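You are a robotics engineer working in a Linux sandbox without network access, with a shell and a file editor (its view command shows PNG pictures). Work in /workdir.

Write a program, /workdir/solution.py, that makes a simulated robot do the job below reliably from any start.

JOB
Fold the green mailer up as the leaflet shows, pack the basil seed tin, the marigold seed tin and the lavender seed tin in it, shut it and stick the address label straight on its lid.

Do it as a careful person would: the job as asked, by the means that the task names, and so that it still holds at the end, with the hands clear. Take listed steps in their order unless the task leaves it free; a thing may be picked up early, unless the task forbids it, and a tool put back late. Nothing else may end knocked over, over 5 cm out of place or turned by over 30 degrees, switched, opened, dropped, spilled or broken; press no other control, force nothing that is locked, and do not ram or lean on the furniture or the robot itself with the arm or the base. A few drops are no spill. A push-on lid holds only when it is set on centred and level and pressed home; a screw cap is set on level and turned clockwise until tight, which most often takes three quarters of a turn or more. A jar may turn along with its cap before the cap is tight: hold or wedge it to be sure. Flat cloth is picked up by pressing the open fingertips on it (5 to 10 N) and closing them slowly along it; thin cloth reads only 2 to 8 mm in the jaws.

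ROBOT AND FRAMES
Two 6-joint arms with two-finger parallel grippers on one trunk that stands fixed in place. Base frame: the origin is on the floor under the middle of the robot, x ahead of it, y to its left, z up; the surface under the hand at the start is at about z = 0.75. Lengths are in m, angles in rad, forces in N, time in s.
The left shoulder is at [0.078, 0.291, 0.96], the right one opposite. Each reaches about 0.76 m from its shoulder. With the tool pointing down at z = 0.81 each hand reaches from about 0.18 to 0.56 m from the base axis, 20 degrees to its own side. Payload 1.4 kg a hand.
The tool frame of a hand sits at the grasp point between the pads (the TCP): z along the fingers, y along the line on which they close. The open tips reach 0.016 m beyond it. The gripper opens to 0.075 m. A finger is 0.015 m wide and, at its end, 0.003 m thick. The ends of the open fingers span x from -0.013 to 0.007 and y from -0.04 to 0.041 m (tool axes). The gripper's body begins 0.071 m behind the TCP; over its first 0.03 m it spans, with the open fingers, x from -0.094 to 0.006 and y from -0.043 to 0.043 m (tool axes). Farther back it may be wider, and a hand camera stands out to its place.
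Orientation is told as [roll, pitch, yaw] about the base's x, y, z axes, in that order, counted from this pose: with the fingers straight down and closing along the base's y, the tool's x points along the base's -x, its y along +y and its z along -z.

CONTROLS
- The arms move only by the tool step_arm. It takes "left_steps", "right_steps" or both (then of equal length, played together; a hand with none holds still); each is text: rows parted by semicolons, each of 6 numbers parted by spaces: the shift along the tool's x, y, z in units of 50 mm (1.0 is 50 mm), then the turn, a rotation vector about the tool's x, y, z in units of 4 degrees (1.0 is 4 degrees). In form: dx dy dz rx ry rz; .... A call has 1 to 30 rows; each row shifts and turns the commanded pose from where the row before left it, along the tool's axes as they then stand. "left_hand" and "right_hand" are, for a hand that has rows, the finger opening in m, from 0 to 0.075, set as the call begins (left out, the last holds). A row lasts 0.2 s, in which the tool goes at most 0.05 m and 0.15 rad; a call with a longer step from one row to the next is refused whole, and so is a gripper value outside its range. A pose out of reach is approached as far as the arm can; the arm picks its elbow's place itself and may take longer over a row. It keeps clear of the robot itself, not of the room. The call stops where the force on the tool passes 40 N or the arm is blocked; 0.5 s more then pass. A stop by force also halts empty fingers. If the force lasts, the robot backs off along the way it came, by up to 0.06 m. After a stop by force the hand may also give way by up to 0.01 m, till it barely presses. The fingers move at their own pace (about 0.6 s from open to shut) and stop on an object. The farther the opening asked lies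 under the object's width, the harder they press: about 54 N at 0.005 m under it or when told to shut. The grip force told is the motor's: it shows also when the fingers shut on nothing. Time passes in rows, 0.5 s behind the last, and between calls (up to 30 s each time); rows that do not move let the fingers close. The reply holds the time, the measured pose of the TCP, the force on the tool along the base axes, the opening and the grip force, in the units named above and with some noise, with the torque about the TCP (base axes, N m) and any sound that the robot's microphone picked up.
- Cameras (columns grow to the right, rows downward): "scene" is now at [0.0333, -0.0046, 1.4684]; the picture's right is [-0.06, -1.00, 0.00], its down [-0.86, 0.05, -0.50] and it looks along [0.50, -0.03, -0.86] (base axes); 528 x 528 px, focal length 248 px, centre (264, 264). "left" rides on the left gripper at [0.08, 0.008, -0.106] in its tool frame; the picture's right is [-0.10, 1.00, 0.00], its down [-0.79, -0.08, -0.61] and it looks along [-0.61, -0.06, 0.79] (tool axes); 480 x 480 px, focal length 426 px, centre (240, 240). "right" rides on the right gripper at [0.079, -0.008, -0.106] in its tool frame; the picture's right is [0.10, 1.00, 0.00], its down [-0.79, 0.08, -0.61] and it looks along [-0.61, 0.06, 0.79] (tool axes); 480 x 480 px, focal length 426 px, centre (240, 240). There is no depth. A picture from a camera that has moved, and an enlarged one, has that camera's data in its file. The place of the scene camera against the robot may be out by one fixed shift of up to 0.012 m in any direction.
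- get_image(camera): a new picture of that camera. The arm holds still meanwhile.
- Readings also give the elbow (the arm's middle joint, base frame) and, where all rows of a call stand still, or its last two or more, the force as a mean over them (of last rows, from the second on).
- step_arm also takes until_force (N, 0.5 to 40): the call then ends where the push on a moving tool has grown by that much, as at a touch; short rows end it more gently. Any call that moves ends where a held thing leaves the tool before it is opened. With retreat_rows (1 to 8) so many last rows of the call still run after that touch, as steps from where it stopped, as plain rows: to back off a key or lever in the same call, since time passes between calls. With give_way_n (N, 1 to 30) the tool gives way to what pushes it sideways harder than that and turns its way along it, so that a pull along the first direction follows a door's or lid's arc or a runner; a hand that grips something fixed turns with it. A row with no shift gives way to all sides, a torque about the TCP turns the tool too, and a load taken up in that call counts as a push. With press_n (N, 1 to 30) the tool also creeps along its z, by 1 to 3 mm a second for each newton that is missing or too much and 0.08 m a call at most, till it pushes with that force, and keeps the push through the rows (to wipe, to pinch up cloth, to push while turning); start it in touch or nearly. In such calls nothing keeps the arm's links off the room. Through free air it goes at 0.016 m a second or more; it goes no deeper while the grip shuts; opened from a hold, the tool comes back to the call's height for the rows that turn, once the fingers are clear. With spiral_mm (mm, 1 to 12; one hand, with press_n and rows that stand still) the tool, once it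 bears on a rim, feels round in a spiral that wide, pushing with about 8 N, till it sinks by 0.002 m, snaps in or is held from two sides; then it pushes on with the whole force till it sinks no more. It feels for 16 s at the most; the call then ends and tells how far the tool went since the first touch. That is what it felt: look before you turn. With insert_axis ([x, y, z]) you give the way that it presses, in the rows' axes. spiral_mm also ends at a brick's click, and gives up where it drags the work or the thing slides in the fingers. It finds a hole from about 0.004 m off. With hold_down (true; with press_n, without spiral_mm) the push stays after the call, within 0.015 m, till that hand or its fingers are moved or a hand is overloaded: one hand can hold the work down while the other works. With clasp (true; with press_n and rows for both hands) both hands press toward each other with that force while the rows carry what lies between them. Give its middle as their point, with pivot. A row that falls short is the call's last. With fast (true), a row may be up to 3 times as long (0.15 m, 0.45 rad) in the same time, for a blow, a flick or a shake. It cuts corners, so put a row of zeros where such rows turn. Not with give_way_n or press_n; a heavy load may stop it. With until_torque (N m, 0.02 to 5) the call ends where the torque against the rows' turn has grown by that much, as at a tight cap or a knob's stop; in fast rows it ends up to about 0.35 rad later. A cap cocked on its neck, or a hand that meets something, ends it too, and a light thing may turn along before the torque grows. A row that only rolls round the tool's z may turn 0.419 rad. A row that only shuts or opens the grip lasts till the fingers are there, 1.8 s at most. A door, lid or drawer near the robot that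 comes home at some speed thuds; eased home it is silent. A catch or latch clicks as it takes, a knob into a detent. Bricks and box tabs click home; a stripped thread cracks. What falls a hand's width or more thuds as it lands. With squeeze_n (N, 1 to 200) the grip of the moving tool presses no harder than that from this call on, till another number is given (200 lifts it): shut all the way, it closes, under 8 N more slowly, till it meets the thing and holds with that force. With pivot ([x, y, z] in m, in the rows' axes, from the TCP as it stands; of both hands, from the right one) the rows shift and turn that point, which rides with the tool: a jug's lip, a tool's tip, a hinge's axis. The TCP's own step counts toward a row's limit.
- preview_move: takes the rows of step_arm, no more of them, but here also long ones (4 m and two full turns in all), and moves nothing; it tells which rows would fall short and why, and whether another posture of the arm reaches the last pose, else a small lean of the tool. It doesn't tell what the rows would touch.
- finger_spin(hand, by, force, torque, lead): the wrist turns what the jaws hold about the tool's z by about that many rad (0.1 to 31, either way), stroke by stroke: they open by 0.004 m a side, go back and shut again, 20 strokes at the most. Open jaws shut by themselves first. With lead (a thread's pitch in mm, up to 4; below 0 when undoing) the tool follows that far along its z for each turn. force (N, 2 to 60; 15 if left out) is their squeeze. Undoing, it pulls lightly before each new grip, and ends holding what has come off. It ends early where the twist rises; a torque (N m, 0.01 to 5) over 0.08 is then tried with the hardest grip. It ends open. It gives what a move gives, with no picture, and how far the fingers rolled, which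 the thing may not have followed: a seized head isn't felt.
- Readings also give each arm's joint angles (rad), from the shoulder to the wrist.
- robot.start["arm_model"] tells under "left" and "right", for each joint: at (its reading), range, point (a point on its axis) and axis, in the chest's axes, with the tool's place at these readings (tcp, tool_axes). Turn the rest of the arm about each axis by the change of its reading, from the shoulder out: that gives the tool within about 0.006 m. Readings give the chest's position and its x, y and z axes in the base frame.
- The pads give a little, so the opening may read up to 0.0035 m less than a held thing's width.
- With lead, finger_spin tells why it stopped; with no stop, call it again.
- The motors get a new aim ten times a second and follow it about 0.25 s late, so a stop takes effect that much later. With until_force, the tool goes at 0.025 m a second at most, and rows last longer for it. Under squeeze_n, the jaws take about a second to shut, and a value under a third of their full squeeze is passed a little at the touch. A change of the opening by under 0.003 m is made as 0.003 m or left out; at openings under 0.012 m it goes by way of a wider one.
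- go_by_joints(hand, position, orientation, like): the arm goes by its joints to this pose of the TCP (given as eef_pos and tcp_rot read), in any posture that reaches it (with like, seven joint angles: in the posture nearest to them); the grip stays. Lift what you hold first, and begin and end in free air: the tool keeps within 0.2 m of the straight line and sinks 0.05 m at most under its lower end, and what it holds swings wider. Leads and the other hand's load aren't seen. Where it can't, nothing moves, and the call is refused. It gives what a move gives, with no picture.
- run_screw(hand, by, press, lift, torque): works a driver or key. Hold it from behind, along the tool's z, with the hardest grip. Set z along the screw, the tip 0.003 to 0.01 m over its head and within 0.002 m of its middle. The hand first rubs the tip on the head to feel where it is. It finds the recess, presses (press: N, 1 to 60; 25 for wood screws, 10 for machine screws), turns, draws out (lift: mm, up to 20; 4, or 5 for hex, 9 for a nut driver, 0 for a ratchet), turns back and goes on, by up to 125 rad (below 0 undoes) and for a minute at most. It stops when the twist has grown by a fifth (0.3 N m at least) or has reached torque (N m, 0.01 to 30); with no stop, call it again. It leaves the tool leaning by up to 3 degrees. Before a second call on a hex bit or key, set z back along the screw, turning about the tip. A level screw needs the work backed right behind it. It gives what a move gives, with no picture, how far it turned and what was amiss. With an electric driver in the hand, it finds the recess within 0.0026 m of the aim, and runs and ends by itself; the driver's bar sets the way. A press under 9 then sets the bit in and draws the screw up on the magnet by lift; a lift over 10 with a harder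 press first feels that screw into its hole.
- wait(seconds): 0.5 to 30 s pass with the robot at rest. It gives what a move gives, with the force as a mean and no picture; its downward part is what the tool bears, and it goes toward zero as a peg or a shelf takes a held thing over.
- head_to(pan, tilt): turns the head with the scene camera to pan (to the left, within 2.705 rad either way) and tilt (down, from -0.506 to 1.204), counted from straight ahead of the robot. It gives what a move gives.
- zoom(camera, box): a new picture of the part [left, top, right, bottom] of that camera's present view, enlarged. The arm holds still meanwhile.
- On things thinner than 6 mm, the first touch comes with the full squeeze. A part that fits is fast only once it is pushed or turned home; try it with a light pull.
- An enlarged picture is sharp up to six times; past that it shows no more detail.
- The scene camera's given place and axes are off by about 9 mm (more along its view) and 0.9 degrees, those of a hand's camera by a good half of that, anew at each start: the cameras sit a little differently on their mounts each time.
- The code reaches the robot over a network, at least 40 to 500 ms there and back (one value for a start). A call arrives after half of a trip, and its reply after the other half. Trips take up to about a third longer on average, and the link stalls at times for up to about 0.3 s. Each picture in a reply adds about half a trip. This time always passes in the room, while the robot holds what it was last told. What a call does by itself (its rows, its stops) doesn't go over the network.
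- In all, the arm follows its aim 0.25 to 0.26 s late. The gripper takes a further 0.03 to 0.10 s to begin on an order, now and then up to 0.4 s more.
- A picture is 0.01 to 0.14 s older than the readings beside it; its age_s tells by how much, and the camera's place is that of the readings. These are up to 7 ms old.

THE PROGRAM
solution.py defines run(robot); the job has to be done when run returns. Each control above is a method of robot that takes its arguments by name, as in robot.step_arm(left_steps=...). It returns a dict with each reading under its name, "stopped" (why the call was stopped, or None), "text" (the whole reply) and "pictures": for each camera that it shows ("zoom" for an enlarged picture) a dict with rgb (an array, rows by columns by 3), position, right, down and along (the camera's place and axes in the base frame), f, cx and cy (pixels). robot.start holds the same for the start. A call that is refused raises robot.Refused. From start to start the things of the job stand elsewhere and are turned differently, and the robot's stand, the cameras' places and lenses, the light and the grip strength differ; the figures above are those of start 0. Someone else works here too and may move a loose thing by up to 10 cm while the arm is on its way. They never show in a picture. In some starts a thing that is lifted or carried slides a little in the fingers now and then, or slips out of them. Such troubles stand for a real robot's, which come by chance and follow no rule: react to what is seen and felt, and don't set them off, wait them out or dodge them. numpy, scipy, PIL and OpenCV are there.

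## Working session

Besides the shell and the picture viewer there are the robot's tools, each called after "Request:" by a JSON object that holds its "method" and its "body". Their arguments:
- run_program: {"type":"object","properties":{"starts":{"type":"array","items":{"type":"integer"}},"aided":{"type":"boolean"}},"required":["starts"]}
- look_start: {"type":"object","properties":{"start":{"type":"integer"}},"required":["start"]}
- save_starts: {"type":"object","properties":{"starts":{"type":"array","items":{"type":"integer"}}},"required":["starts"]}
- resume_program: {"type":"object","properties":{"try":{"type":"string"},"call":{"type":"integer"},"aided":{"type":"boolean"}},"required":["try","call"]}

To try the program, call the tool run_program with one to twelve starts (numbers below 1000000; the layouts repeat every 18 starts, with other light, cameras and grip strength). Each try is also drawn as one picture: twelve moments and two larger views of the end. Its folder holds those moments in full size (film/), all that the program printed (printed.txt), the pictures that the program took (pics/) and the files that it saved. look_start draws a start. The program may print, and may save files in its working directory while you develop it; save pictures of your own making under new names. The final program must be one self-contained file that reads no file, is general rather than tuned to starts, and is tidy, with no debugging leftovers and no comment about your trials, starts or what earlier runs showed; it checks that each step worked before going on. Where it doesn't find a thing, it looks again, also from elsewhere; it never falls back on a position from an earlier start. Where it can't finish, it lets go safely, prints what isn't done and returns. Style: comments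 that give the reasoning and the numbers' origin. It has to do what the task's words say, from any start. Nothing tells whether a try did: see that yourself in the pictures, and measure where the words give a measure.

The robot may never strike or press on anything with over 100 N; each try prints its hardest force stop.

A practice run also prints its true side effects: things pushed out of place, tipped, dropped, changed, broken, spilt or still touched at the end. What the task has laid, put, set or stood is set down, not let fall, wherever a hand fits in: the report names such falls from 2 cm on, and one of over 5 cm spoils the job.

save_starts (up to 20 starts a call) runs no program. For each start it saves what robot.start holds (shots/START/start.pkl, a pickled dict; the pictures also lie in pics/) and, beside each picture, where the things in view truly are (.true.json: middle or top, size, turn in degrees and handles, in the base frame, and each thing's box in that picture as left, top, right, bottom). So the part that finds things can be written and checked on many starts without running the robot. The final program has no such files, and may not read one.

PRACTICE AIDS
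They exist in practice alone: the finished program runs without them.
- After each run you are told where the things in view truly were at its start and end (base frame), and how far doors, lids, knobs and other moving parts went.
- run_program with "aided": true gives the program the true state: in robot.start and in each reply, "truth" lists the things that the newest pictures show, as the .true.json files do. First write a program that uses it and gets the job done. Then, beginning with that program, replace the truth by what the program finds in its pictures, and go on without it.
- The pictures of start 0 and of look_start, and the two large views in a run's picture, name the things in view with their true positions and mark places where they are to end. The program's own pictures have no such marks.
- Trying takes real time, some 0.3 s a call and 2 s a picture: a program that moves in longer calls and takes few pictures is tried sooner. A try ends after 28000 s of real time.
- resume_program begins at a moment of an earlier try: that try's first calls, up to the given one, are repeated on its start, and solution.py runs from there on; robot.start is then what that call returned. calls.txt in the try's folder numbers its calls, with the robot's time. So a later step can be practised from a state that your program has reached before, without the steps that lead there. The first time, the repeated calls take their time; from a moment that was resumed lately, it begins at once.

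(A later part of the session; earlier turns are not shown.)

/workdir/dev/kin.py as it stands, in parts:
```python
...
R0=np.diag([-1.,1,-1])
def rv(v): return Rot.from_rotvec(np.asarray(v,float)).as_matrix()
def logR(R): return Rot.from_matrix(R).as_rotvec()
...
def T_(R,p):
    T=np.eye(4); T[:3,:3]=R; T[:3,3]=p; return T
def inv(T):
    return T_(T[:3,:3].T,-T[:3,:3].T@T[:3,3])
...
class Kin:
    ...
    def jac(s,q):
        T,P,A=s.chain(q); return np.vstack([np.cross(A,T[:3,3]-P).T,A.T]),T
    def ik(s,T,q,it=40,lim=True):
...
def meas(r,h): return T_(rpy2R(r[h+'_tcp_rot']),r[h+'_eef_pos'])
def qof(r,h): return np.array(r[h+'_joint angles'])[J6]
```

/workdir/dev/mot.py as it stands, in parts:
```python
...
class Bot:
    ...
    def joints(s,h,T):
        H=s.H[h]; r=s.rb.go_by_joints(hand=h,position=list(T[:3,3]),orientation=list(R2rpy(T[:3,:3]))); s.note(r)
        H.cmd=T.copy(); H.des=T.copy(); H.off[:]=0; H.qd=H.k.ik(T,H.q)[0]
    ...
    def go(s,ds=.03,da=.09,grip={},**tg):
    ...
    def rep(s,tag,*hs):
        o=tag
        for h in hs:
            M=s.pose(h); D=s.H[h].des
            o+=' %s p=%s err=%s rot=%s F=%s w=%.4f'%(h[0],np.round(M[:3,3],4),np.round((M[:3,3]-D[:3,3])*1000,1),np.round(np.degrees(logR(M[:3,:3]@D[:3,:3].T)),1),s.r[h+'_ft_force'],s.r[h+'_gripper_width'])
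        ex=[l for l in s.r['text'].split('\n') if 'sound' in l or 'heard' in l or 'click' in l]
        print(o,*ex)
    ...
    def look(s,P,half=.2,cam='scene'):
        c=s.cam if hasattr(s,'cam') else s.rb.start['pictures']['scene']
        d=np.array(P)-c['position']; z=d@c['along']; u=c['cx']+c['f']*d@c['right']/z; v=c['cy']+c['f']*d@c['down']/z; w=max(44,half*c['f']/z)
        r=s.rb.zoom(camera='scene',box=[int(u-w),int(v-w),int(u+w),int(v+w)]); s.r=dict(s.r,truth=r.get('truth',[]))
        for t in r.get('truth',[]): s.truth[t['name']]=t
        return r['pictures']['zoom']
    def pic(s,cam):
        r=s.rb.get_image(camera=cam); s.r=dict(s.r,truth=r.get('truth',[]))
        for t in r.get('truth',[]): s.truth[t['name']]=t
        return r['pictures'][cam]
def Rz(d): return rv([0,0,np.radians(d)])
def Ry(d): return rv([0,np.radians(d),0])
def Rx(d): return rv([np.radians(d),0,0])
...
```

View /workdir/view/a.png

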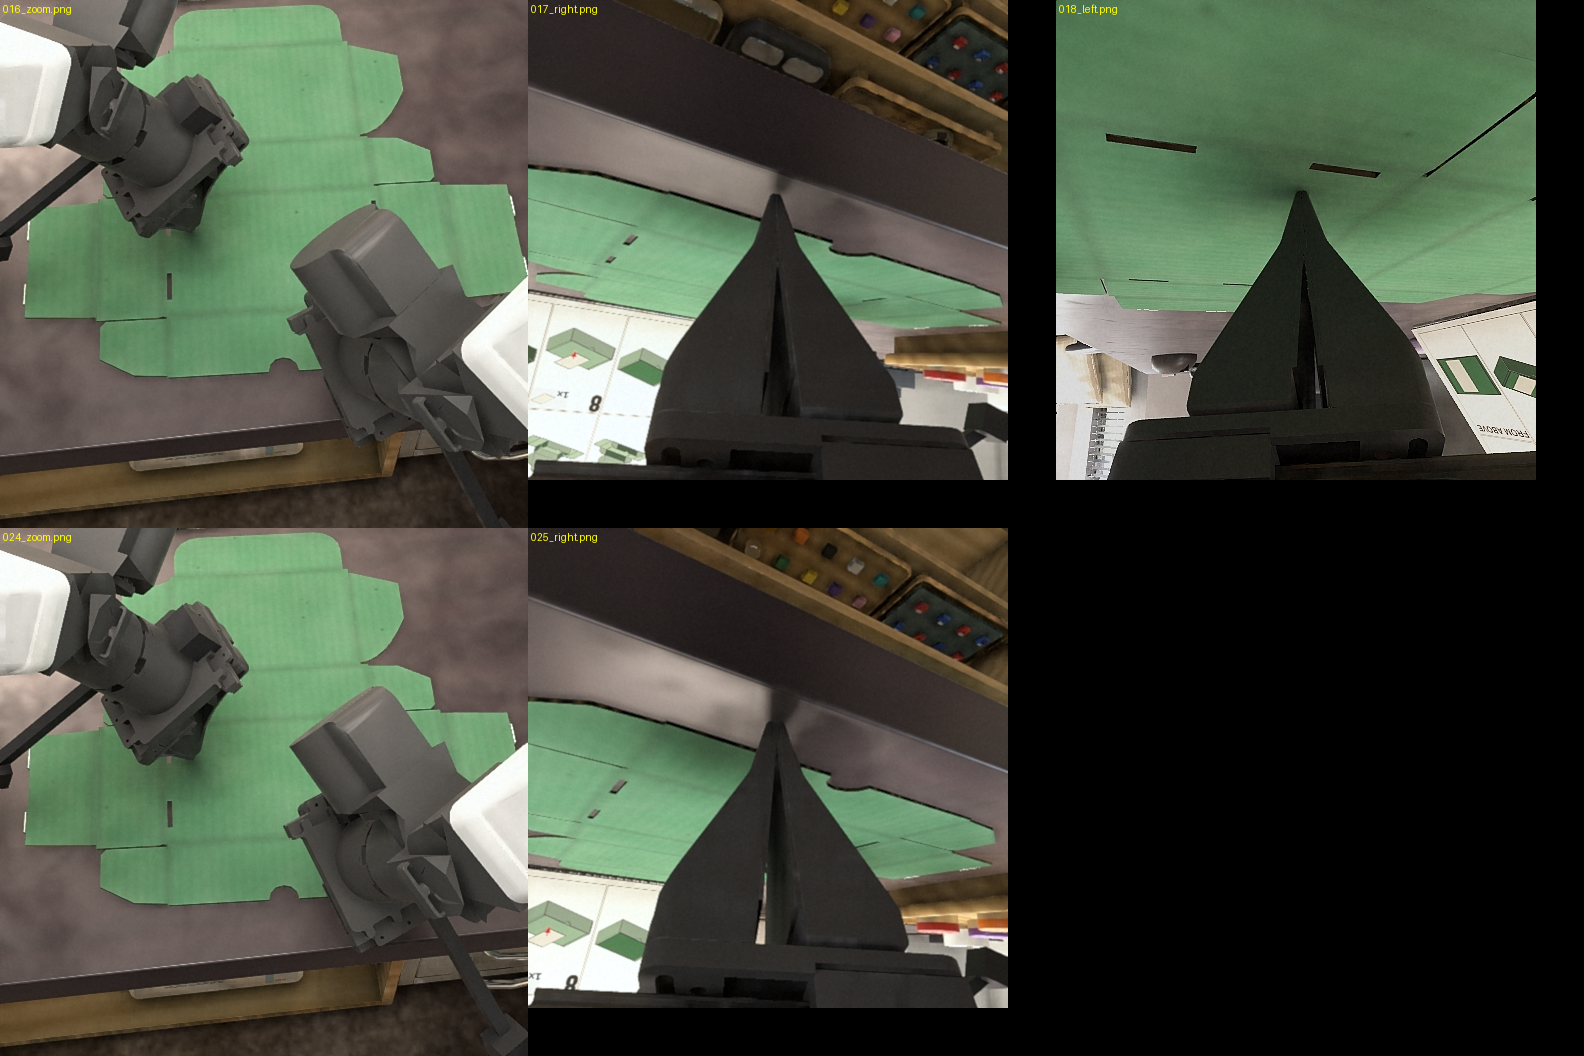

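```bash
cd /workdir; cat > dev/e3.py <<'E'
def run(robot):
    b=Bot(robot); m=b.truth['green mailer']; B=T_(Rz(m['yaw']),[m['centre'][0],m['centre'][1],.75])
    P=lambda x,y,z:(B@np.array([x,y,z,1]))[:3]
    data=[]
    def keep(kind,pic): data.append(dict(kind=kind,pic=pic,r={k:v for k,v in b.r.items() if k not in('pictures',)},truth=dict(b.truth)))
    keep('scene',b.look(P(0,.06,0),.23))
    for x,y in((-.1,-.02),(.1,-.02),(-.08,.17),(.08,.17)): keep('scene',b.look(P(x,y,0),.1))
    rng=np.random.default_rng(0)
    for h,sg in(('right',1),('left',-1)):
        home=b.H[h].des.copy(); H=b.H[h]; n=0
        b.joints(h,T_(R0,[.33,-.15*sg,.95]))
        while n<28:
            R=Rz(sg*rng.uniform(-50,110))@Ry(rng.uniform(-45,35))@Rx(rng.uniform(-35,35))@R0
            aim=P(rng.uniform(-.08,.08),rng.uniform(-.05,.12),0); al=R@np.array([-.5,0,.866]); d=rng.uniform(.22,.36)
            T=T_(R,aim-al*d-R@np.array([.08,0,-.106]))
            q,e=H.k.ik(T,H.qd)
            if e>1e-4 or T[2,3]<.83 or T[0,3]>.55 or (q-H.k.rng[:,0]).min()<.1 or (H.k.rng[:,1]-q).min()<.1 or al[2]>-.6 or T[1,3]*sg>.08: continue
            b.go(**{h:[T,T,T]}); b.rep(str(n),h); keep(h,b.pic(h)); n+=1
        b.joints(h,home)
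    pickle.dump(data,open('data.pkl','wb'))
E
cat dev/kin.py dev/mot.py dev/e3.py > solution.py
```

```text
(no output)
```

Request:
{"method": "run_program", "body": {"starts": [3,16], "aided": true}}

```text
start 3: the program ran to its end; ended at 217 s after 121 calls; force stops 0; side effects: none; picture: runs/006_start3/film.png
truly, at the start (base frame, m): green mailer middle [0.461, -0.066, 0.751], turned -93.0 degrees; basil seed tin middle [0.474, 0.274, 0.782], turned -87.0 degrees; green mailer inside top [0.465, -0.066, 0.752], turned -93.0 degrees; marigold seed tin middle [0.478, 0.198, 0.782], turned -87.0 degrees; lavender seed tin middle [0.55, 0.278, 0.782], turned -87.0 degrees; address label middle [0.524, -0.42, 0.825], turned -90.0 degrees; label feeder middle [0.56, -0.42, 0.787], turned -90.0 degrees; green mailer right inner wall middle [0.453, -0.231, 0.751], turned to 0.0 degrees (shut 90.0, open 0.0); green mailer right front ear middle [0.379, -0.168, 0.751], turned to -0.0 degrees (shut 90.0, open 0.0); green mailer right wall top middle [0.454, -0.204, 0.751], turned to 0.0 degrees (shut 90.0, open 0.0); seed tin tray middle [0.514, 0.238, 0.765], turned -87.0 degrees; green mailer right outer wall middle [0.455, -0.177, 0.751], turned to -0.0 degrees (shut 90.0, open 0.0); tomato seed tin middle [0.554, 0.202, 0.782], turned -87.0 degrees; green mailer right back ear middle [0.532, -0.176, 0.751], turned to 0.0 degrees (shut 90.0, open 0.0)
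truly, at the end (base frame, m): green mailer middle [0.461, -0.066, 0.751], turned -93.0 degrees; basil seed tin middle [0.474, 0.274, 0.782], turned -87.0 degrees; green mailer inside top [0.465, -0.066, 0.752], turned -93.0 degrees; marigold seed tin middle [0.478, 0.198, 0.782], turned -87.0 degrees; lavender seed tin middle [0.55, 0.278, 0.782], turned -87.0 degrees; address label middle [0.524, -0.42, 0.825], turned -90.0 degrees; label feeder middle [0.56, -0.42, 0.787], turned -90.0 degrees; green mailer right inner wall middle [0.453, -0.231, 0.751], turned to 0.0 degrees (shut 90.0, open 0.0); green mailer right front ear middle [0.379, -0.168, 0.751], turned to -0.0 degrees (shut 90.0, open 0.0); green mailer right wall top middle [0.454, -0.204, 0.751], turned to 0.0 degrees (shut 90.0, open 0.0); seed tin tray middle [0.514, 0.238, 0.765], turned -87.0 degrees; green mailer right outer wall middle [0.455, -0.177, 0.751], turned to -0.0 degrees (shut 90.0, open 0.0); tomato seed tin middle [0.554, 0.202, 0.782], turned -87.0 degrees; green mailer right back ear middle [0.532, -0.176, 0.751], turned to 0.0 degrees (shut 90.0, open 0.0)
truly, parts that move: green mailer right inner wall turns from 90 (shut) to 0 (open) degrees: 0 at the start, 0 to 0 on the way, 0 at the end; green mailer right front ear turns from 90 (shut) to 0 (open) degrees: -0 at the start, -0 to -0 on the way, -0 at the end; green mailer right wall top turns from 90 (shut) to 0 (open) degrees: 0 at the start, 0 to 0 on the way, 0 at the end; green mailer right outer wall turns from 90 (shut) to 0 (open) degrees: -0 at the start, -0 to -0 on the way, -0 at the end; green mailer right back ear turns from 90 (shut) to 0 (open) degrees: 0 at the start, 0 to 0 on the way, 0 at the end; green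 mailer front wall turns from 90 (shut) to 0 (open) degrees: 0 at the start, 0 to 0 on the way, 0 at the end; green mailer left front ear turns from 90 (shut) to 0 (open) degrees: -0 at the start, -0 to -0 on the way, -0 at the end; green mailer back wall turns from 90 (shut) to 0 (open) degrees: -0 at the start, -0 to -0 on the way, -0 at the end
0561 0.8998] err=[-0.6 -0.4 -2.9] rot=[0.3 0.5 0.1] F=[2.3, -1.8, 0.8] w=0.0749
4 l p=[0.4993 0.0272 0.8567] err=[ 6.2 -2.2 -0.6] rot=[-0.7 -1.4  0.1] F=[-3.8, 2.3, -1.2] w=0.0749
5 l p=[ 0.3462 -0.0312  0.9032] err=[ 1.9 -9.9  6.5] rot=[-1.8 -0.8 -0.5] F=[-0.2, 0.7, 1.7] w=0.0749
6 l p=[0.4155 0.1152 0.9022] err=[ 2.   2.5 -0.2] rot=[-0.   0.2  0.3] F=[1.7, -0.5, 0.4] w=0.0749
7 l p=[ 0.2678 -0.0639  0.8925] err=[-0.8 -0.5 -0. ] rot=[ 0.1  0.1 -0.3] F=[-0.4, 2.8, -0.4] w=0.0749
8 l p=[0.3917 0.0702 0.9217] err=[-0.6 -0.3 -1.7] rot=[-0.   0.3  0. ] F=[1.3, -1.2, -0.2] w=0.0749
9 l p=[0.4074 0.0978 0.924 ] err=[-0.5  2.2 -3.2] rot=[ 0.5  0.7 -0. ] F=[2.1, -0.3, -0.1] w=0.0749
10 l p=[ 0.3757 -0.0299  0.8344] err=[-2.8 -3.3 -0.9] rot=[ 0.2  0.1 -0.2] F=[-0.6, -0.4, 1.4] w=0.0749
11 l p=[0.3472 0.0607 0.8751] err=[-1.  -0.2 -0.3] rot=[-0.   0.2 -0. ] F=[1.6, -1.5, -0.4] w=0.0749
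12 l p=[0.3744 0.0612 0.9471] err=[-0.7  1.1 -1.1] rot=[-0.   0.2  0.2] F=[-3.3, 1.9, -0.9] w=0.0749
13 l p=[ 0.3699 -0.0157  0.9388] err=[-2.6 -0.4 -0.1] rot=[ 0.   0.3 -0.3] F=[-1.4, 3.6, -2.2] w=0.0749
14 l p=[0.4024 0.0537 0.8988] err=[-0.1  0.8 -3.5] rot=[ 0.4  0.3 -0. ] F=[2.7, -1.2, 0.4] w=0.0749
15 l p=[ 0.3727 -0.0272  0.8886] err=[-1.9  1.5 -2.8] rot=[0.5 0.3 0.2] F=[1.8, -2.5, -0.5] w=0.0749
16 l p=[0.3218 0.0381 0.8841] err=[ 0.4  1.8 -1.4] rot=[0.5 0.  0.3] F=[2.0, -0.9, -0.1] w=0.0749
17 l p=[0.4078 0.032  0.8818] err=[-1.   0.6  0.5] rot=[ 0.2 -0.   0.1] F=[-2.0, 1.7, -0.7] w=0.0749
18 l p=[0.3862 0.042  0.846 ] err=[-2.   0.6 -2.2] rot=[ 0.3  0.3 -0.1] F=[2.6, -1.7, -0.6] w=0.0749
19 l p=[0.3831 0.0053 0.9112] err=[ 0.9  0.5 -2.9] rot=[ 0.4  0.4 -0.1] F=[2.4, -1.8, 0.6] w=0.0749
20 l p=[0.5083 0.0328 0.8449] err=[0.2 1.5 1.5] rot=[ 0.1 -0.1  0.2] F=[-1.5, 0.0, 0.5] w=0.0749
21 l p=[ 0.4385 -0.0561  0.8676] err=[-3.1  0.5 -5.9] rot=[ 0.6  0.5 -0.2] F=[1.7, -1.6, 0.4] w=0.0749
22 l p=[0.4639 0.0831 0.8805] err=[0.7 2.5 1.1] rot=[ 0.3 -0.   0.5] F=[-3.7, 1.0, -0.8] w=0.0749
23 l p=[ 0.3911 -0.0788  0.8436] err=[-4.8 -1.1 -3.7] rot=[ 0.5  0.2 -0.4] F=[0.5, 0.4, 1.4] w=0.0749
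24 l p=[0.3696 0.0183 0.8628] err=[-2.3  2.6 -3.9] rot=[ 0.5  0.7 -0.1] F=[-0.5, -0.7, -1.4] w=0.0749
25 l p=[0.4733 0.0248 0.8431] err=[-0.6  0.7  1. ] rot=[0.3 0.3 0. ] F=[-3.1, 3.1, -0.2] w=0.0749
26 l p=[ 0.4128 -0.0241  0.8386] err=[-2.3  0.2 -4.7] rot=[ 0.4  0.5 -0.4] F=[3.4, -1.0, -0.8] w=0.0749
27 l p=[ 0.4581 -0.0358  0.8707] err=[2.3 4.6 1. ] rot=[ 0.5 -0.3  0.5] F=[-3.5, 1.3, -0.3] w=0.0749

start 16: the program ran to its end; ended at 183 s after 121 calls; force stops 1, the hardest at 40 N; side effects: none; picture: runs/006_start16/film.png
truly, at the start (base frame, m): green mailer middle [0.442, -0.103, 0.751], turned -85.0 degrees; basil seed tin middle [0.479, 0.248, 0.782], turned -92.0 degrees; green mailer inside top [0.446, -0.103, 0.752], turned -85.0 degrees; marigold seed tin middle [0.476, 0.172, 0.782], turned -92.0 degrees; lavender seed tin middle [0.555, 0.245, 0.782], turned -92.0 degrees; address label middle [0.513, -0.475, 0.825], turned -90.0 degrees; green mailer right front ear middle [0.374, -0.215, 0.751], turned to -0.0 degrees (shut 90.0, open 0.0); label feeder middle [0.548, -0.475, 0.787], turned -90.0 degrees; green mailer right inner wall middle [0.455, -0.267, 0.751], turned to 0.0 degrees (shut 90.0, open 0.0); green mailer right wall top middle [0.453, -0.241, 0.751], turned to 0.0 degrees (shut 90.0, open 0.0); green mailer right outer wall middle [0.451, -0.213, 0.751], turned to -0.0 degrees (shut 90.0, open 0.0); seed tin tray middle [0.515, 0.209, 0.765], turned -92.0 degrees; green mailer front wall middle [0.364, -0.109, 0.751], turned to 0.0 degrees (shut 90.0, open 0.0); green mailer right back ear middle [0.527, -0.203, 0.751], turned to 0.0 degrees (shut 90.0, open 0.0)
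truly, at the end (base frame, m): green mailer middle [0.429, -0.109, 0.751], turned -81.0 degrees; basil seed tin middle [0.479, 0.248, 0.782], turned -92.0 degrees; green mailer inside top [0.433, -0.108, 0.752], turned -81.0 degrees; marigold seed tin middle [0.476, 0.172, 0.782], turned -92.0 degrees; lavender seed tin middle [0.555, 0.245, 0.782], turned -92.0 degrees; address label middle [0.513, -0.475, 0.825], turned -90.0 degrees; green mailer right front ear middle [0.369, -0.226, 0.751], turned to 0.0 degrees (shut 90.0, open 0.0); label feeder middle [0.548, -0.475, 0.787], turned -90.0 degrees; green mailer right inner wall middle [0.454, -0.272, 0.751], turned to -0.0 degrees (shut 90.0, open 0.0); green mailer right wall top middle [0.45, -0.246, 0.751], turned to -0.0 degrees (shut 90.0, open 0.0); green mailer right outer wall middle [0.445, -0.219, 0.751], turned to 0.0 degrees (shut 90.0, open 0.0); green mailer front wall middle [0.352, -0.121, 0.751], turned to 0.0 degrees (shut 90.0, open 0.0); seed tin tray middle [0.515, 0.209, 0.765], turned -92.0 degrees; green mailer right back ear middle [0.521, -0.203, 0.751], turned to 0.2 degrees (shut 90.0, open 0.0)
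truly, parts that move: green mailer right front ear turns from 90 (shut) to 0 (open) degrees: -0 at the start, -0 to -0 on the way, 0 at the end; green mailer right inner wall turns from 90 (shut) to 0 (open) degrees: 0 at the start, 0 to 0 on the way, -0 at the end; green mailer right wall top turns from 90 (shut) to 0 (open) degrees: 0 at the start, 0 to 0 on the way, -0 at the end; green mailer right outer wall turns from 90 (shut) to 0 (open) degrees: -0 at the start, -0 to -0 on the way, 0 at the end; green mailer front wall turns from 90 (shut) to 0 (open) degrees: 0 at the start, 0 to 0 on the way, 0 at the end; green mailer right back ear turns from 90 (shut) to 0 (open) degrees: 0 at the start, 0 to 0.2 on the way, 0.2 at the end; green mailer left front ear turns from 90 (shut) to 0 (open) degrees: -0 at the start, -0 to -0 on the way, 0 at the end; green mailer left outer wall turns from 90 (shut) to 0 (open) degrees: -0 at the start, -0 to 0.1 on the way, 0 at the end
 1.49 1.21 0.37]
IK left 0.0254 [0.46 1.1  0.43 1.51 1.24 0.3 ]
IK left 0.0156 [0.48 1.09 0.43 1.54 1.27 0.24]
IK left 0.0204 [0.5  1.08 0.44 1.54 1.31 0.18]
IK left 0.0537 [0.52 1.12 0.33 1.54 1.34 0.12]
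IK left 0.0359 [0.55 1.1  0.39 1.54 1.37 0.06]
9 l p=[0.499  0.0276 0.9213] err=[130.8  -4.   -2.1] rot=[-29.   52.8 115.9] F=[-1.1, 1.1, 0.7] w=0.0750
10 l p=[0.4819 0.022  0.8975] err=[101.3 -35.6 -29.7] rot=[-9.  32.2 65.9] F=[2.4, -0.2, -1.3] w=0.0750
11 l p=[ 0.5675 -0.0979  0.8317] err=[206.4 -29.7  -3.6] rot=[-13.   31.9  65.1] F=[0.5, 1.0, 0.9] w=0.0750
12 l p=[ 0.5589 -0.0926  0.8254] err=[ 240.5 -113.2  -50. ] rot=[-41.6  36.2  99. ] F=[-1.0, 1.3, 0.6] w=0.0750
13 l p=[ 0.5433 -0.0722  0.7822] err=[ 167.1  -90.2 -120.1] rot=[-21.9  32.4  84.5] F=[0.3, -0.8, -0.1] w=0.0750
14 l p=[ 0.5799 -0.0867  0.821 ] err=[213.1 -16.1 -70.4] rot=[-47.4  63.1 137.5] F=[-1.3, -1.0, -0.5] w=0.0750
15 l p=[ 0.5682 -0.0812  0.7839] err=[ 275.7  -73.9 -101.6] rot=[-10.3  24.9  30.8] F=[3.6, -1.5, -2.0] w=0.0750
16 l p=[ 0.5876 -0.0867  0.8137] err=[201.7 -80.7 -67.6] rot=[-31.3  38.7 111. ] F=[1.0, -0.1, 0.1] w=0.0750
17 l p=[ 0.5815 -0.0841  0.806 ] err=[219.7 -84.8 -42.2] rot=[-55.8  53.3 143.6] F=[-0.7, 0.1, -0.1] w=0.0750
18 l p=[ 0.5772 -0.0809  0.7846] err=[ 214.9  -47.5 -129.5] rot=[-19.9  27.6  76.8] F=[0.3, 0.3, -0.5] w=0.0750
19 l p=[ 0.5804 -0.082   0.7763] err=[102.1 -91.6 -67.1] rot=[-43.4  35.8  83.1] F=[0.1, -3.0, 5.9] w=0.0747
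20 l p=[ 0.5821 -0.0825  0.7795] err=[162.8  -4.2 -94. ] rot=[-46.7  28.8  48.4] F=[-0.8, -2.1, 6.4] w=0.0747
21 l p=[ 0.4953 -0.0287  0.8182] err=[ 59.2 -84.5 -61.2] rot=[-59.6  10.3  30.3] F=[-9.7, -0.1, 27.4] w=0.0730
22 l p=[ 0.5195 -0.0847  0.8026] err=[173.6 -60.9 -64.1] rot=[-47.1  22.1  47.6] F=[2.2, 3.9, 9.5] w=0.0744
STOP stopped in row 10 (left hand): the force on the tool passed its limit at 40 N (the readings are from after the stop); the commanded pose is now the measured one
23 l p=[ 0.5127 -0.0883  0.7931] err=[ 63.  -78.7 -49. ] rot=[-44.3  57.5  87.6] F=[2.3, -0.7, 1.7] w=0.0749
24 l p=[ 0.5505 -0.0828  0.8155] err=[158.2 -20.6 -27.8] rot=[-44.8  25.4  45.8] F=[2.9, -1.5, 0.7] w=0.0749
25 l p=[ 0.5492 -0.0801  0.8117] err=[ 70.2 -24.6 -62.4] rot=[-20.2  -3.7  26.4] F=[-0.9, 0.4, 1.1] w=0.0749
26 l p=[ 0.5195 -0.1072  0.8091] err=[ 79.9 -36.4 -60.6] rot=[-18.3  -3.9  26.3] F=[2.7, -2.1, -0.5] w=0.0750
27 l p=[ 0.4842 -0.0253  0.8324] err=[ 44.5 -32.  -83.1] rot=[-19.1  -5.1  27.1] F=[2.1, -1.7, -0.8] w=0.0750
```

```bash
cd /workdir; cat > dev/rect.py <<'E'
import sys; sys.path.insert(0,'dev')
from kin import *
import cv2
D=pickle.load(open('runs/006_start3/data.pkl','rb'))
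def proj(c,P):
    d=P-c['position']; z=d@c['along']; return np.stack([c['cx']+c['f']*(d@c['right'])/z,c['cy']+c['f']*(d@c['down'])/z],-1)
B=T_(rv([0,0,np.radians(-93)]),[.461,-.066,.752])
S=3000
xs=np.arange(-.21,.21,1/S); ys=np.arange(.28,-.13,-1/S)
X,Y=np.meshgrid(xs,ys); P=np.stack([X,Y,0*X],-1)@B[:3,:3].T+B[:3,3]
out=None
for d in D[:5]:
    uv=proj(d['pic'],P).astype(np.float32)
    im=cv2.remap(d['pic']['rgb'],uv[...,0]-.5,uv[...,1]-.5,cv2.INTER_CUBIC); ok=(uv>2).all(-1)&(uv<526).all(-1)
    if out is None: out=im
    else: out[ok]=im[ok]
cv2.imwrite('view/rect.png',out[...,::-1])
E
python3 dev/rect.py
```

```text
(no output)
```

View /workdir/view/rect.png

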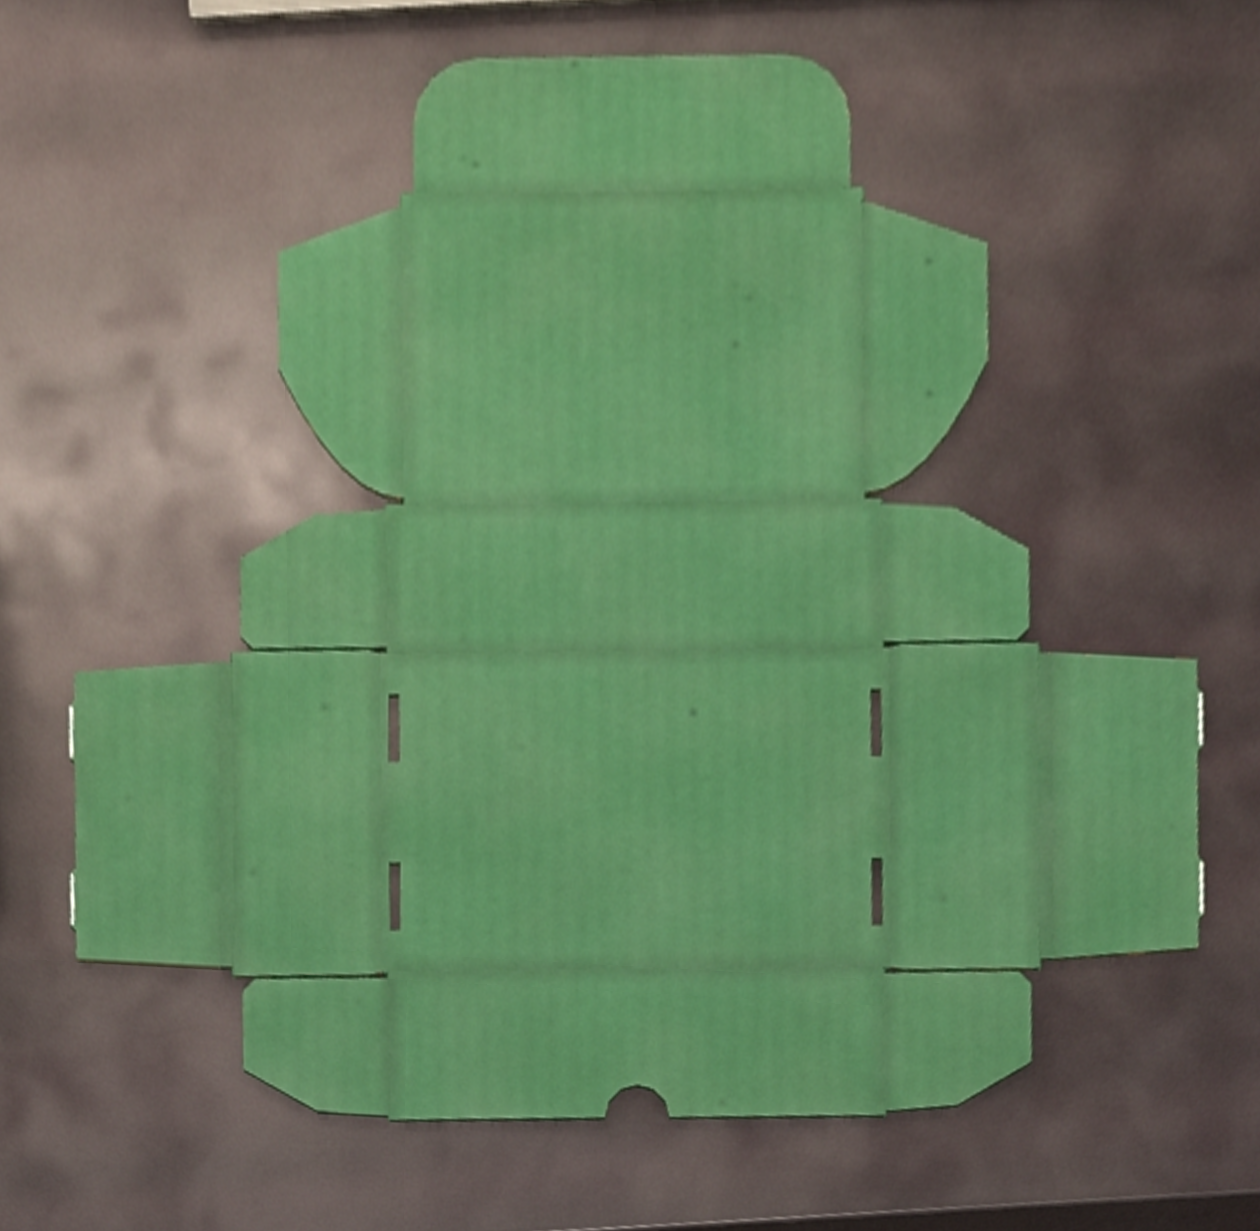

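```bash
cd /workdir; cat > dev/flat.py <<'E'
import sys; sys.path.insert(0,'dev')
from kin import *
import cv2
from scipy.optimize import least_squares
from scipy.ndimage import map_coordinates
HALF=np.array([(10.6,-103),(83.3,-103),(83.3,-101.7),(107.8,-100),(132.3,-85.7),(132.3,-59),(128.5,-55.2),None or (135.4,-54),(135.4,-51.8),(188.5,-48.3),(188.5,48.3),(135.4,51.8),(135.4,54),(128.5,55.4),(132.3,59.5),(132.3,86.7),(107.8,100.3),(83.3,102.2),(77.5,104.5),(88.5,109.5),(99.5,119.5),(109.5,134),(119.1,149.8),(119.1,189.4),(77.5,204.7),(77.5,208),(73.3,208),(73.3,233),(71,242),(64,250),(53,253.3),(0,253.3)])/1000
def outline(H=HALF,step=.004):
    P=np.vstack([H,H[-2::-1]*[-1,1]]); pts=[];nr=[];sid=[]
    for i,(a,b) in enumerate(zip(P[:-1],P[1:])):
        L=np.linalg.norm(b-a)
        if L<.012: continue
        n=int(L/step); t=(b-a)/L
        for k in range(n): pts.append(a+(b-a)*(k+.5)/n*.9+.05*(b-a)); nr.append([t[1],-t[0]]); sid.append(i)
    return np.c_[pts,np.full(len(pts),.002)],np.c_[nr,np.zeros(len(pts))],np.array(sid)
def camT(c): return T_(Rot.from_matrix(np.c_[c['right'],c['down'],c['along']]).as_matrix(),c['position'])
def pj(c,T,P):
    d=(P-T[:3,3])@T[:3,:3]; return np.stack([c['cx']+c['f']*d[:,0]/d[:,2],c['cy']+c['f']*d[:,1]/d[:,2]],-1)-.5
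def green(rgb):
    a=cv2.GaussianBlur(rgb.astype(np.float32),(0,0),.7); return a[...,1]-.5*(a[...,0]+a[...,2]),(a[...,1]-np.maximum(a[...,0],a[...,2]))/(a[...,1]+15)
def fitcam(c,B,H=HALF,T=None):
    P,N,sid=outline(H); P=P@B[:3,:3].T+B[:3,3]; N=N@B[:3,:3].T
    g,gn=green(c['rgb']); T=camT(c) if T is None else T; h,w=g.shape
    m=(gn>.1).astype(np.uint8); m=cv2.morphologyEx(m,cv2.MORPH_OPEN,np.ones((3,3)))
    mf=cv2.GaussianBlur(m.astype(np.float32),(0,0),1)
    for rad in (45,45,30,20,12,8,5,3,3):
        uv=pj(c,T,P); n=pj(c,T,P+N*.001)-uv; t=pj(c,T,P+np.cross([0,0,1],N)*.001)-uv
        n2=np.c_[t[:,1],-t[:,0]]; n2*=np.sign((n2*n).sum(1))[:,None]; n=n2/np.linalg.norm(n2,axis=1)[:,None]
        s=np.arange(-rad,rad+.01,.5); Q=uv[:,None]+s[None,:,None]*n[:,None]
        im=mf if rad>5 else g/30
        pr=map_coordinates(im,[Q[...,1],Q[...,0]],order=1,mode='nearest'); d=pr[:,:-2]-pr[:,2:]
        dd=d*np.exp(-.5*(s[1:-1]/rad/.8)**2); k=np.clip(dd.argmax(1),1,d.shape[1]-2); i=np.arange(len(k))
        a,b_,cc=d[i,k-1],d[i,k],d[i,k+1]; off=s[1:-1][k]+.5*np.clip(.5*(a-cc)/np.minimum(a-2*b_+cc,-1e-6),-1,1)
        E=uv+off[:,None]*n; ok=(b_>.15)&(E>4).all(1)&(E<w-5).all(1)
        if ok.sum()<20: return None
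        ctr=P[ok].mean(0)
        def mk(x): return T_(rv(x[3:]),x[:3]+ctr-rv(x[3:])@ctr)@T
        def res(x): return ((pj(c,mk(x),P[ok])-E[ok])*n[ok]).sum(1)
        pw=(300,100) if rad>10 else (1,1)
        r=least_squares(lambda x:np.r_[res(x),x[:3]*pw[0],x[3:]*pw[1]],np.zeros(6),loss='cauchy',f_scale=max(.4,rad/5),x_scale=.01); e=res(r.x); T=mk(r.x)
    J=r.jac[:-6]; inl=np.abs(e)<1
    return dict(T=T,n=inl.sum(),N=ok.sum(),rms=np.sqrt(np.mean(e[inl]**2)),P=P[ok][inl],E=E[ok][inl],nrm=n[ok][inl],sid=sid[ok][inl],e=e[inl],scale=np.linalg.norm(pj(c,T,P+N*.001)-pj(c,T,P),axis=1)[ok][inl])
if __name__=='__main__':
  for run,B in(('006_start3',T_(rv([0,0,np.radians(-92.9)]),[.461,-.066,.75])),('006_start16',T_(rv([0,0,np.radians(-85)]),[.442,-.103,.75]))):
    D=pickle.load(open(f'runs/{run}/data.pkl','rb')); out=[]; S={}
    np.set_printoptions(precision=1,suppress=True,linewidth=200)
    for i,d in enumerate(D):
        if d['kind']=='scene' and i>0: continue
        if run.endswith('16') and i>40: break
        f=fitcam(d['pic'],B)
        if f is None: print(i,'none'); continue
        C=camT(d['pic']); h=d['kind']; M=meas(d['r'],h) if h!='scene' else C; Tt=f['T']@inv(C)@M
        print(i,h,f['n'],f['N'],round(f['rms'],2),(Tt[:3,3]-M[:3,3])*1000,np.degrees(logR(Tt[:3,:3]@M[:3,:3].T)))
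        if h!='scene':
            out.append(dict(h=h,fit=f,C=C,M=M,q=qof(d['r'],h),c={k:v for k,v in d['pic'].items() if k!='rgb'},r=d['r']))
            for s_,e,sc in zip(f['sid'],f['e'],f['scale']): S.setdefault(s_,[]).append(-e/sc)
    print({int(k):round(float(np.median(v)),2) for k,v in sorted(S.items())})
    pickle.dump(out,open(f'runs/{run}/fits.pkl','wb'))
E
python3 dev/flat.py
```

```text
0 scene 311 318 0.31 [-13.7  -2.7   4.6] [ 0.5 -0.1 -0.2]
5 right 150 157 0.33 [ 4.7 -2.6  0.6] [-2.5 -0.2  1.7]
6 right 241 246 0.32 [ 3.1 -0.8 -1.4] [-2.3 -0.5  2. ]
7 right 138 144 0.29 [3.7 4.9 2.9] [-3.4  0.4  1.3]
8 right 182 183 0.31 [ 0.9 -0.6 -4.5] [-2.  -0.9  1.9]
9 right 114 127 0.25 [ 4.3 -0.5  1.5] [-2.3  0.1  2. ]
10 right 142 148 0.36 [3.4 1.3 0.8] [-1.9 -0.1  2.3]
11 right 96 100 0.3 [ 3.8 -0.9  1.4] [-2.1 -0.2  2. ]
12 right 164 171 0.36 [ 4.   0.9 -2.2] [-1.4 -0.5  2.4]
13 right 248 255 0.32 [3.4 0.6 1. ] [-2.7  0.   1.6]
14 right 165 168 0.27 [ 5.5 -1.4  0.5] [-2.4 -0.6  2.1]
15 right 143 152 0.31 [ 0.1 -2.6 -2.8] [-2.6 -0.2  1.9]
16 right 77 81 0.26 [ 7.1 -2.   0.1] [-1.8 -0.4  2.4]
17 right 101 109 0.27 [-0.1 -1.  -4.2] [-1.5 -1.1  2.7]
18 right 131 141 0.32 [-1.5  1.5 -5.2] [-2.1 -0.6  1.7]
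19 right 84 86 0.29 [-0.  -0.2 -4.5] [-2.2 -0.6  1.9]
20 right 109 125 0.35 [-1.6 -2.4 -5.9] [-2.  -0.9  1.9]
21 right 147 152 0.32 [ 3.2 -3.4 -2.2] [-1.8 -0.5  1.9]
22 right 101 119 0.32 [ 4.2  3.4 -1.3] [-1.4 -0.4  2.4]
23 right 111 122 0.29 [ 4.9 -1.4 -1.6] [-1.1 -0.7  2.3]
24 right 140 158 0.26 [ 4.9 -3.7 -1.4] [-1.9 -0.3  2.3]
25 right 154 170 0.43 [3.4 2.2 0.2] [-1.6 -0.2  2.3]
26 right 30 47 0.36 [ 25.4 -24.3 -35.1] [-0.2 -3.9  6.3]
27 right 111 120 0.41 [-1.3 -2.3 -4.8] [-1.9 -0.7  2.1]
28 right 94 102 0.29 [ 0.5 -3.8 -3.2] [-2.3 -0.2  2. ]
29 right 186 198 0.25 [-1.1 -0.8 -5.4] [-1.7 -0.9  2.5]
30 right 186 197 0.3 [ 5.1 -4.4 -0.6] [-2.3 -0.2  2. ]
31 right 67 86 0.43 [-12.5   8.3  13.4] [-3.6  1.5  2.4]
32 right 104 114 0.35 [ 6.1  0.3 -0.9] [-2.6 -0.3  2. ]
33 left 164 172 0.32 [ 5.4 11.2 -7.9] [ 3.4  2.9 -0.4]
34 left 226 235 0.27 [ 4.9  5.2 -4.8] [ 2.7  3.3 -0.4]
35 left 168 169 0.31 [ 3.2  9.2 -1.6] [ 2.6  2.6 -0. ]
36 left 212 221 0.38 [  0.9   9.1 -11.8] [ 2.7  3.2 -0.9]
37 left 55 71 0.3 [ -4.4 -62.6 -14.3] [12.8  8.9 -6.7]
38 left 138 149 0.31 [ 6.2 13.5 -5.8] [ 3.7  1.8 -0.6]
39 left 212 217 0.29 [-1.3  8.2 -6.7] [ 2.2  3.2 -0.1]
40 left 218 219 0.3 [ 10.1  14.6 -12.5] [ 4.6  2.2 -0.3]
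41 left 190 191 0.27 [-0.  10.1 -8. ] [ 2.7  2.7 -0.7]
42 left 247 257 0.28 [3.7 1.  0.8] [ 1.4  3.2 -0.5]
43 left 160 163 0.31 [ 3.9 10.7 -5.9] [ 3.2  2.9 -0.4]
44 left 195 200 0.31 [ 2.7 11.6 -7.3] [ 3.1  2.8 -0.2]
45 left 223 228 0.32 [ 0.3  7.4 -1.4] [ 2.5  2.3 -0.4]
46 left 152 159 0.27 [ 2.5 13.5 -5.1] [ 3.3  2.3 -0.5]
47 left 207 214 0.31 [-0.4  6.  -4.4] [ 2.5  3.2 -0.5]
48 left 123 127 0.24 [ 5.1 17.7 -9.8] [ 3.3  2.7 -0.6]
49 left 125 128 0.29 [  5.1   6.9 -11.8] [ 2.9  3.5 -0.7]
50 left 179 183 0.34 [ 1.  10.8 -2.9] [ 2.6  2.8 -0.1]
51 left 144 146 0.28 [ 3.1 14.  -9.2] [ 3.1  2.7 -0.5]
52 left 194 208 0.34 [ 1.3  6.9 -4.2] [ 2.9  3.1 -0.6]
53 left 110 116 0.34 [-3.1  7.5 -6.7] [ 2.7  3.3 -0.4]
54 left 117 126 0.31 [  3.6  12.7 -11.3] [ 3.6  3.2 -0.4]
55 left 176 182 0.36 [ 0.6  4.3 -2.3] [1.9 3.4 0.1]
56 left 127 143 0.3 [  6.5  11.6 -13.3] [ 3.6  3.  -0.6]
57 left 173 176 0.34 [ 1.2  8.2 -7.1] [ 3.   3.2 -0.5]
58 left 133 140 0.38 [-0.5 11.5 -4.7] [ 2.2  3.1 -0.4]
59 left 88 95 0.37 [ 3.7 10.5 -6.4] [ 3.2  3.5 -0.3]
60 left 100 120 0.33 [ 2.5  7.  -5.4] [ 3.   3.3 -0.3]
{0: 0.05, 2: -0.03, 3: -0.15, 4: -0.03, 8: -0.24, 9: -0.02, 10: 0.02, 14: 0.07, 15: -0.05, 16: 0.14, 18: 0.01, 19: 0.62, 20: 0.65, 21: 0.38, 22: 0.02, 23: -0.2, 26: 0.03, 30: 0.16, 31: 0.16, 35: 0.06, 38: -0.18, 39: -0.01, 40: 0.45, 41: 0.75, 42: 0.68, 43: 0.03, 45: 0.1, 46: -0.07, 47: 0.05, 51: 0.07, 52: -0.01, 53: -0.18, 57: -0.04, 58: -0.11, 59: -0.03, 61: 0.06}
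0 scene 308 318 0.3 [  4.8  -5.2 -17.7] [ 0.1 -0.3  0.5]
5 right 151 158 0.32 [ 1.1 -6.3 -1.2] [-3.3  1.7  1.8]
6 right 237 240 0.34 [-0.1 -4.8 -3.8] [-2.5  1.8  2. ]
7 right 40 72 0.48 [103.3  -6.   68.1] [-6.8 45.2  8.8]
8 right 63 67 0.3 [-6.4 -3.2 -0.6] [-1.3  1.6  2.8]
9 right 199 203 0.28 [-3.5 -1.8 -4.1] [-1.6  1.7  2.3]
10 right 126 141 0.33 [ 2.9 -5.1  1.5] [-3.3  1.8  1.9]
11 right 135 139 0.4 [ 2.1 -3.4 -0.7] [-2.4  1.7  2.2]
12 right 89 90 0.23 [ 4.9 -7.6 -0.2] [-2.7  1.2  2.2]
13 right 172 178 0.34 [ 1.7 -1.3 -2.4] [-1.6  1.4  2.6]
14 right 230 242 0.28 [ 3.3 -4.9 -2.3] [-3.3  1.7  1.4]
15 right 81 85 0.33 [ 1.3 -6.4  1. ] [-2.7  1.2  2.6]
16 right 172 175 0.24 [ 4.9 -8.8 -0.6] [-3.4  1.3  2. ]
17 right 132 138 0.27 [-4.3 -4.1 -5.2] [-2.4  2.   2.3]
18 right 83 85 0.28 [ 6.8 -9.5  2.5] [-2.9  1.2  2.4]
19 right 112 119 0.29 [-3.2 -1.9  0.3] [-1.1  1.4  2.8]
20 right 128 139 0.32 [-5.2  2.5 -6. ] [-1.5  1.6  2.2]
21 right 183 200 0.3 [ 5.9 -6.9  4.6] [-3.1  1.3  1.9]
22 right 98 109 0.27 [-5.3 -1.3 -2.5] [-1.7  1.8  2.5]
23 right 116 136 0.32 [-4.8 -2.4 -4.4] [-1.5  1.3  2.2]
24 right 121 136 0.32 [-0.5 -6.6 -0.6] [-2.1  1.5  2.2]
25 right 139 144 0.32 [-1.4 -4.8 -2.3] [-2.3  1.8  2.4]
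26 right 102 113 0.32 [ 2.8 -0.6 -1.4] [-2.1  1.6  2.5]
27 right 140 141 0.29 [ 2.4 -5.1  0.8] [-1.6  1.4  2.4]
28 right 131 138 0.28 [  2.5 -10.4   1.7] [-2.6  1.5  2.2]
29 right 162 175 0.41 [ 2.8 -0.8 -0.3] [-2.2  1.6  2.3]
30 right 61 65 0.28 [-5.9  0.3 -2.9] [-2.   2.2  1.9]
31 right 111 122 0.38 [-4.5 -0.9 -3. ] [-1.5  1.5  2.3]
32 right 108 119 0.31 [-3.7 -5.7 -4.3] [-2.4  1.7  2.1]
33 left 88 90 0.28 [-2.4  5.1 -7.6] [-1.8 -0.1  1.8]
34 left 211 223 0.28 [ 0.3 -1.3 -5.5] [-0.  -0.4  2.5]
35 left 207 211 0.28 [-1.9 -1.7 -2.3] [0.2 0.3 2.2]
36 left 174 176 0.26 [-1.8 -2.9 -4.6] [-0.2 -0.5  2.9]
37 left 186 199 0.33 [-6.4 -0.9 -4.3] [-1.2  0.1  1.8]
38 left 115 117 0.27 [-3.9  0.9 -4.1] [-0.4  0.3  2.2]
39 left 149 151 0.25 [-4.1 -1.7 -8.4] [-1.2 -0.4  2.2]
40 left 249 251 0.3 [-4.6 -1.5 -3.1] [-0.8 -0.4  2.6]
{0: 0.06, 2: -0.03, 3: -0.08, 4: 0.0, 8: -0.18, 9: -0.02, 10: 0.06, 14: 0.04, 15: -0.09, 16: 0.15, 18: 0.03, 19: 0.58, 20: 0.63, 21: 0.32, 22: 0.04, 23: -0.17, 26: 0.02, 30: 0.14, 31: 0.12, 35: 0.04, 38: -0.28, 39: 0.0, 40: 0.41, 41: 0.76, 42: 0.67, 43: 0.05, 45: 0.09, 46: -0.06, 47: 0.12, 51: 0.06, 52: -0.04, 53: -0.19, 57: -0.03, 58: -0.18, 59: -0.08, 61: 0.05}
```

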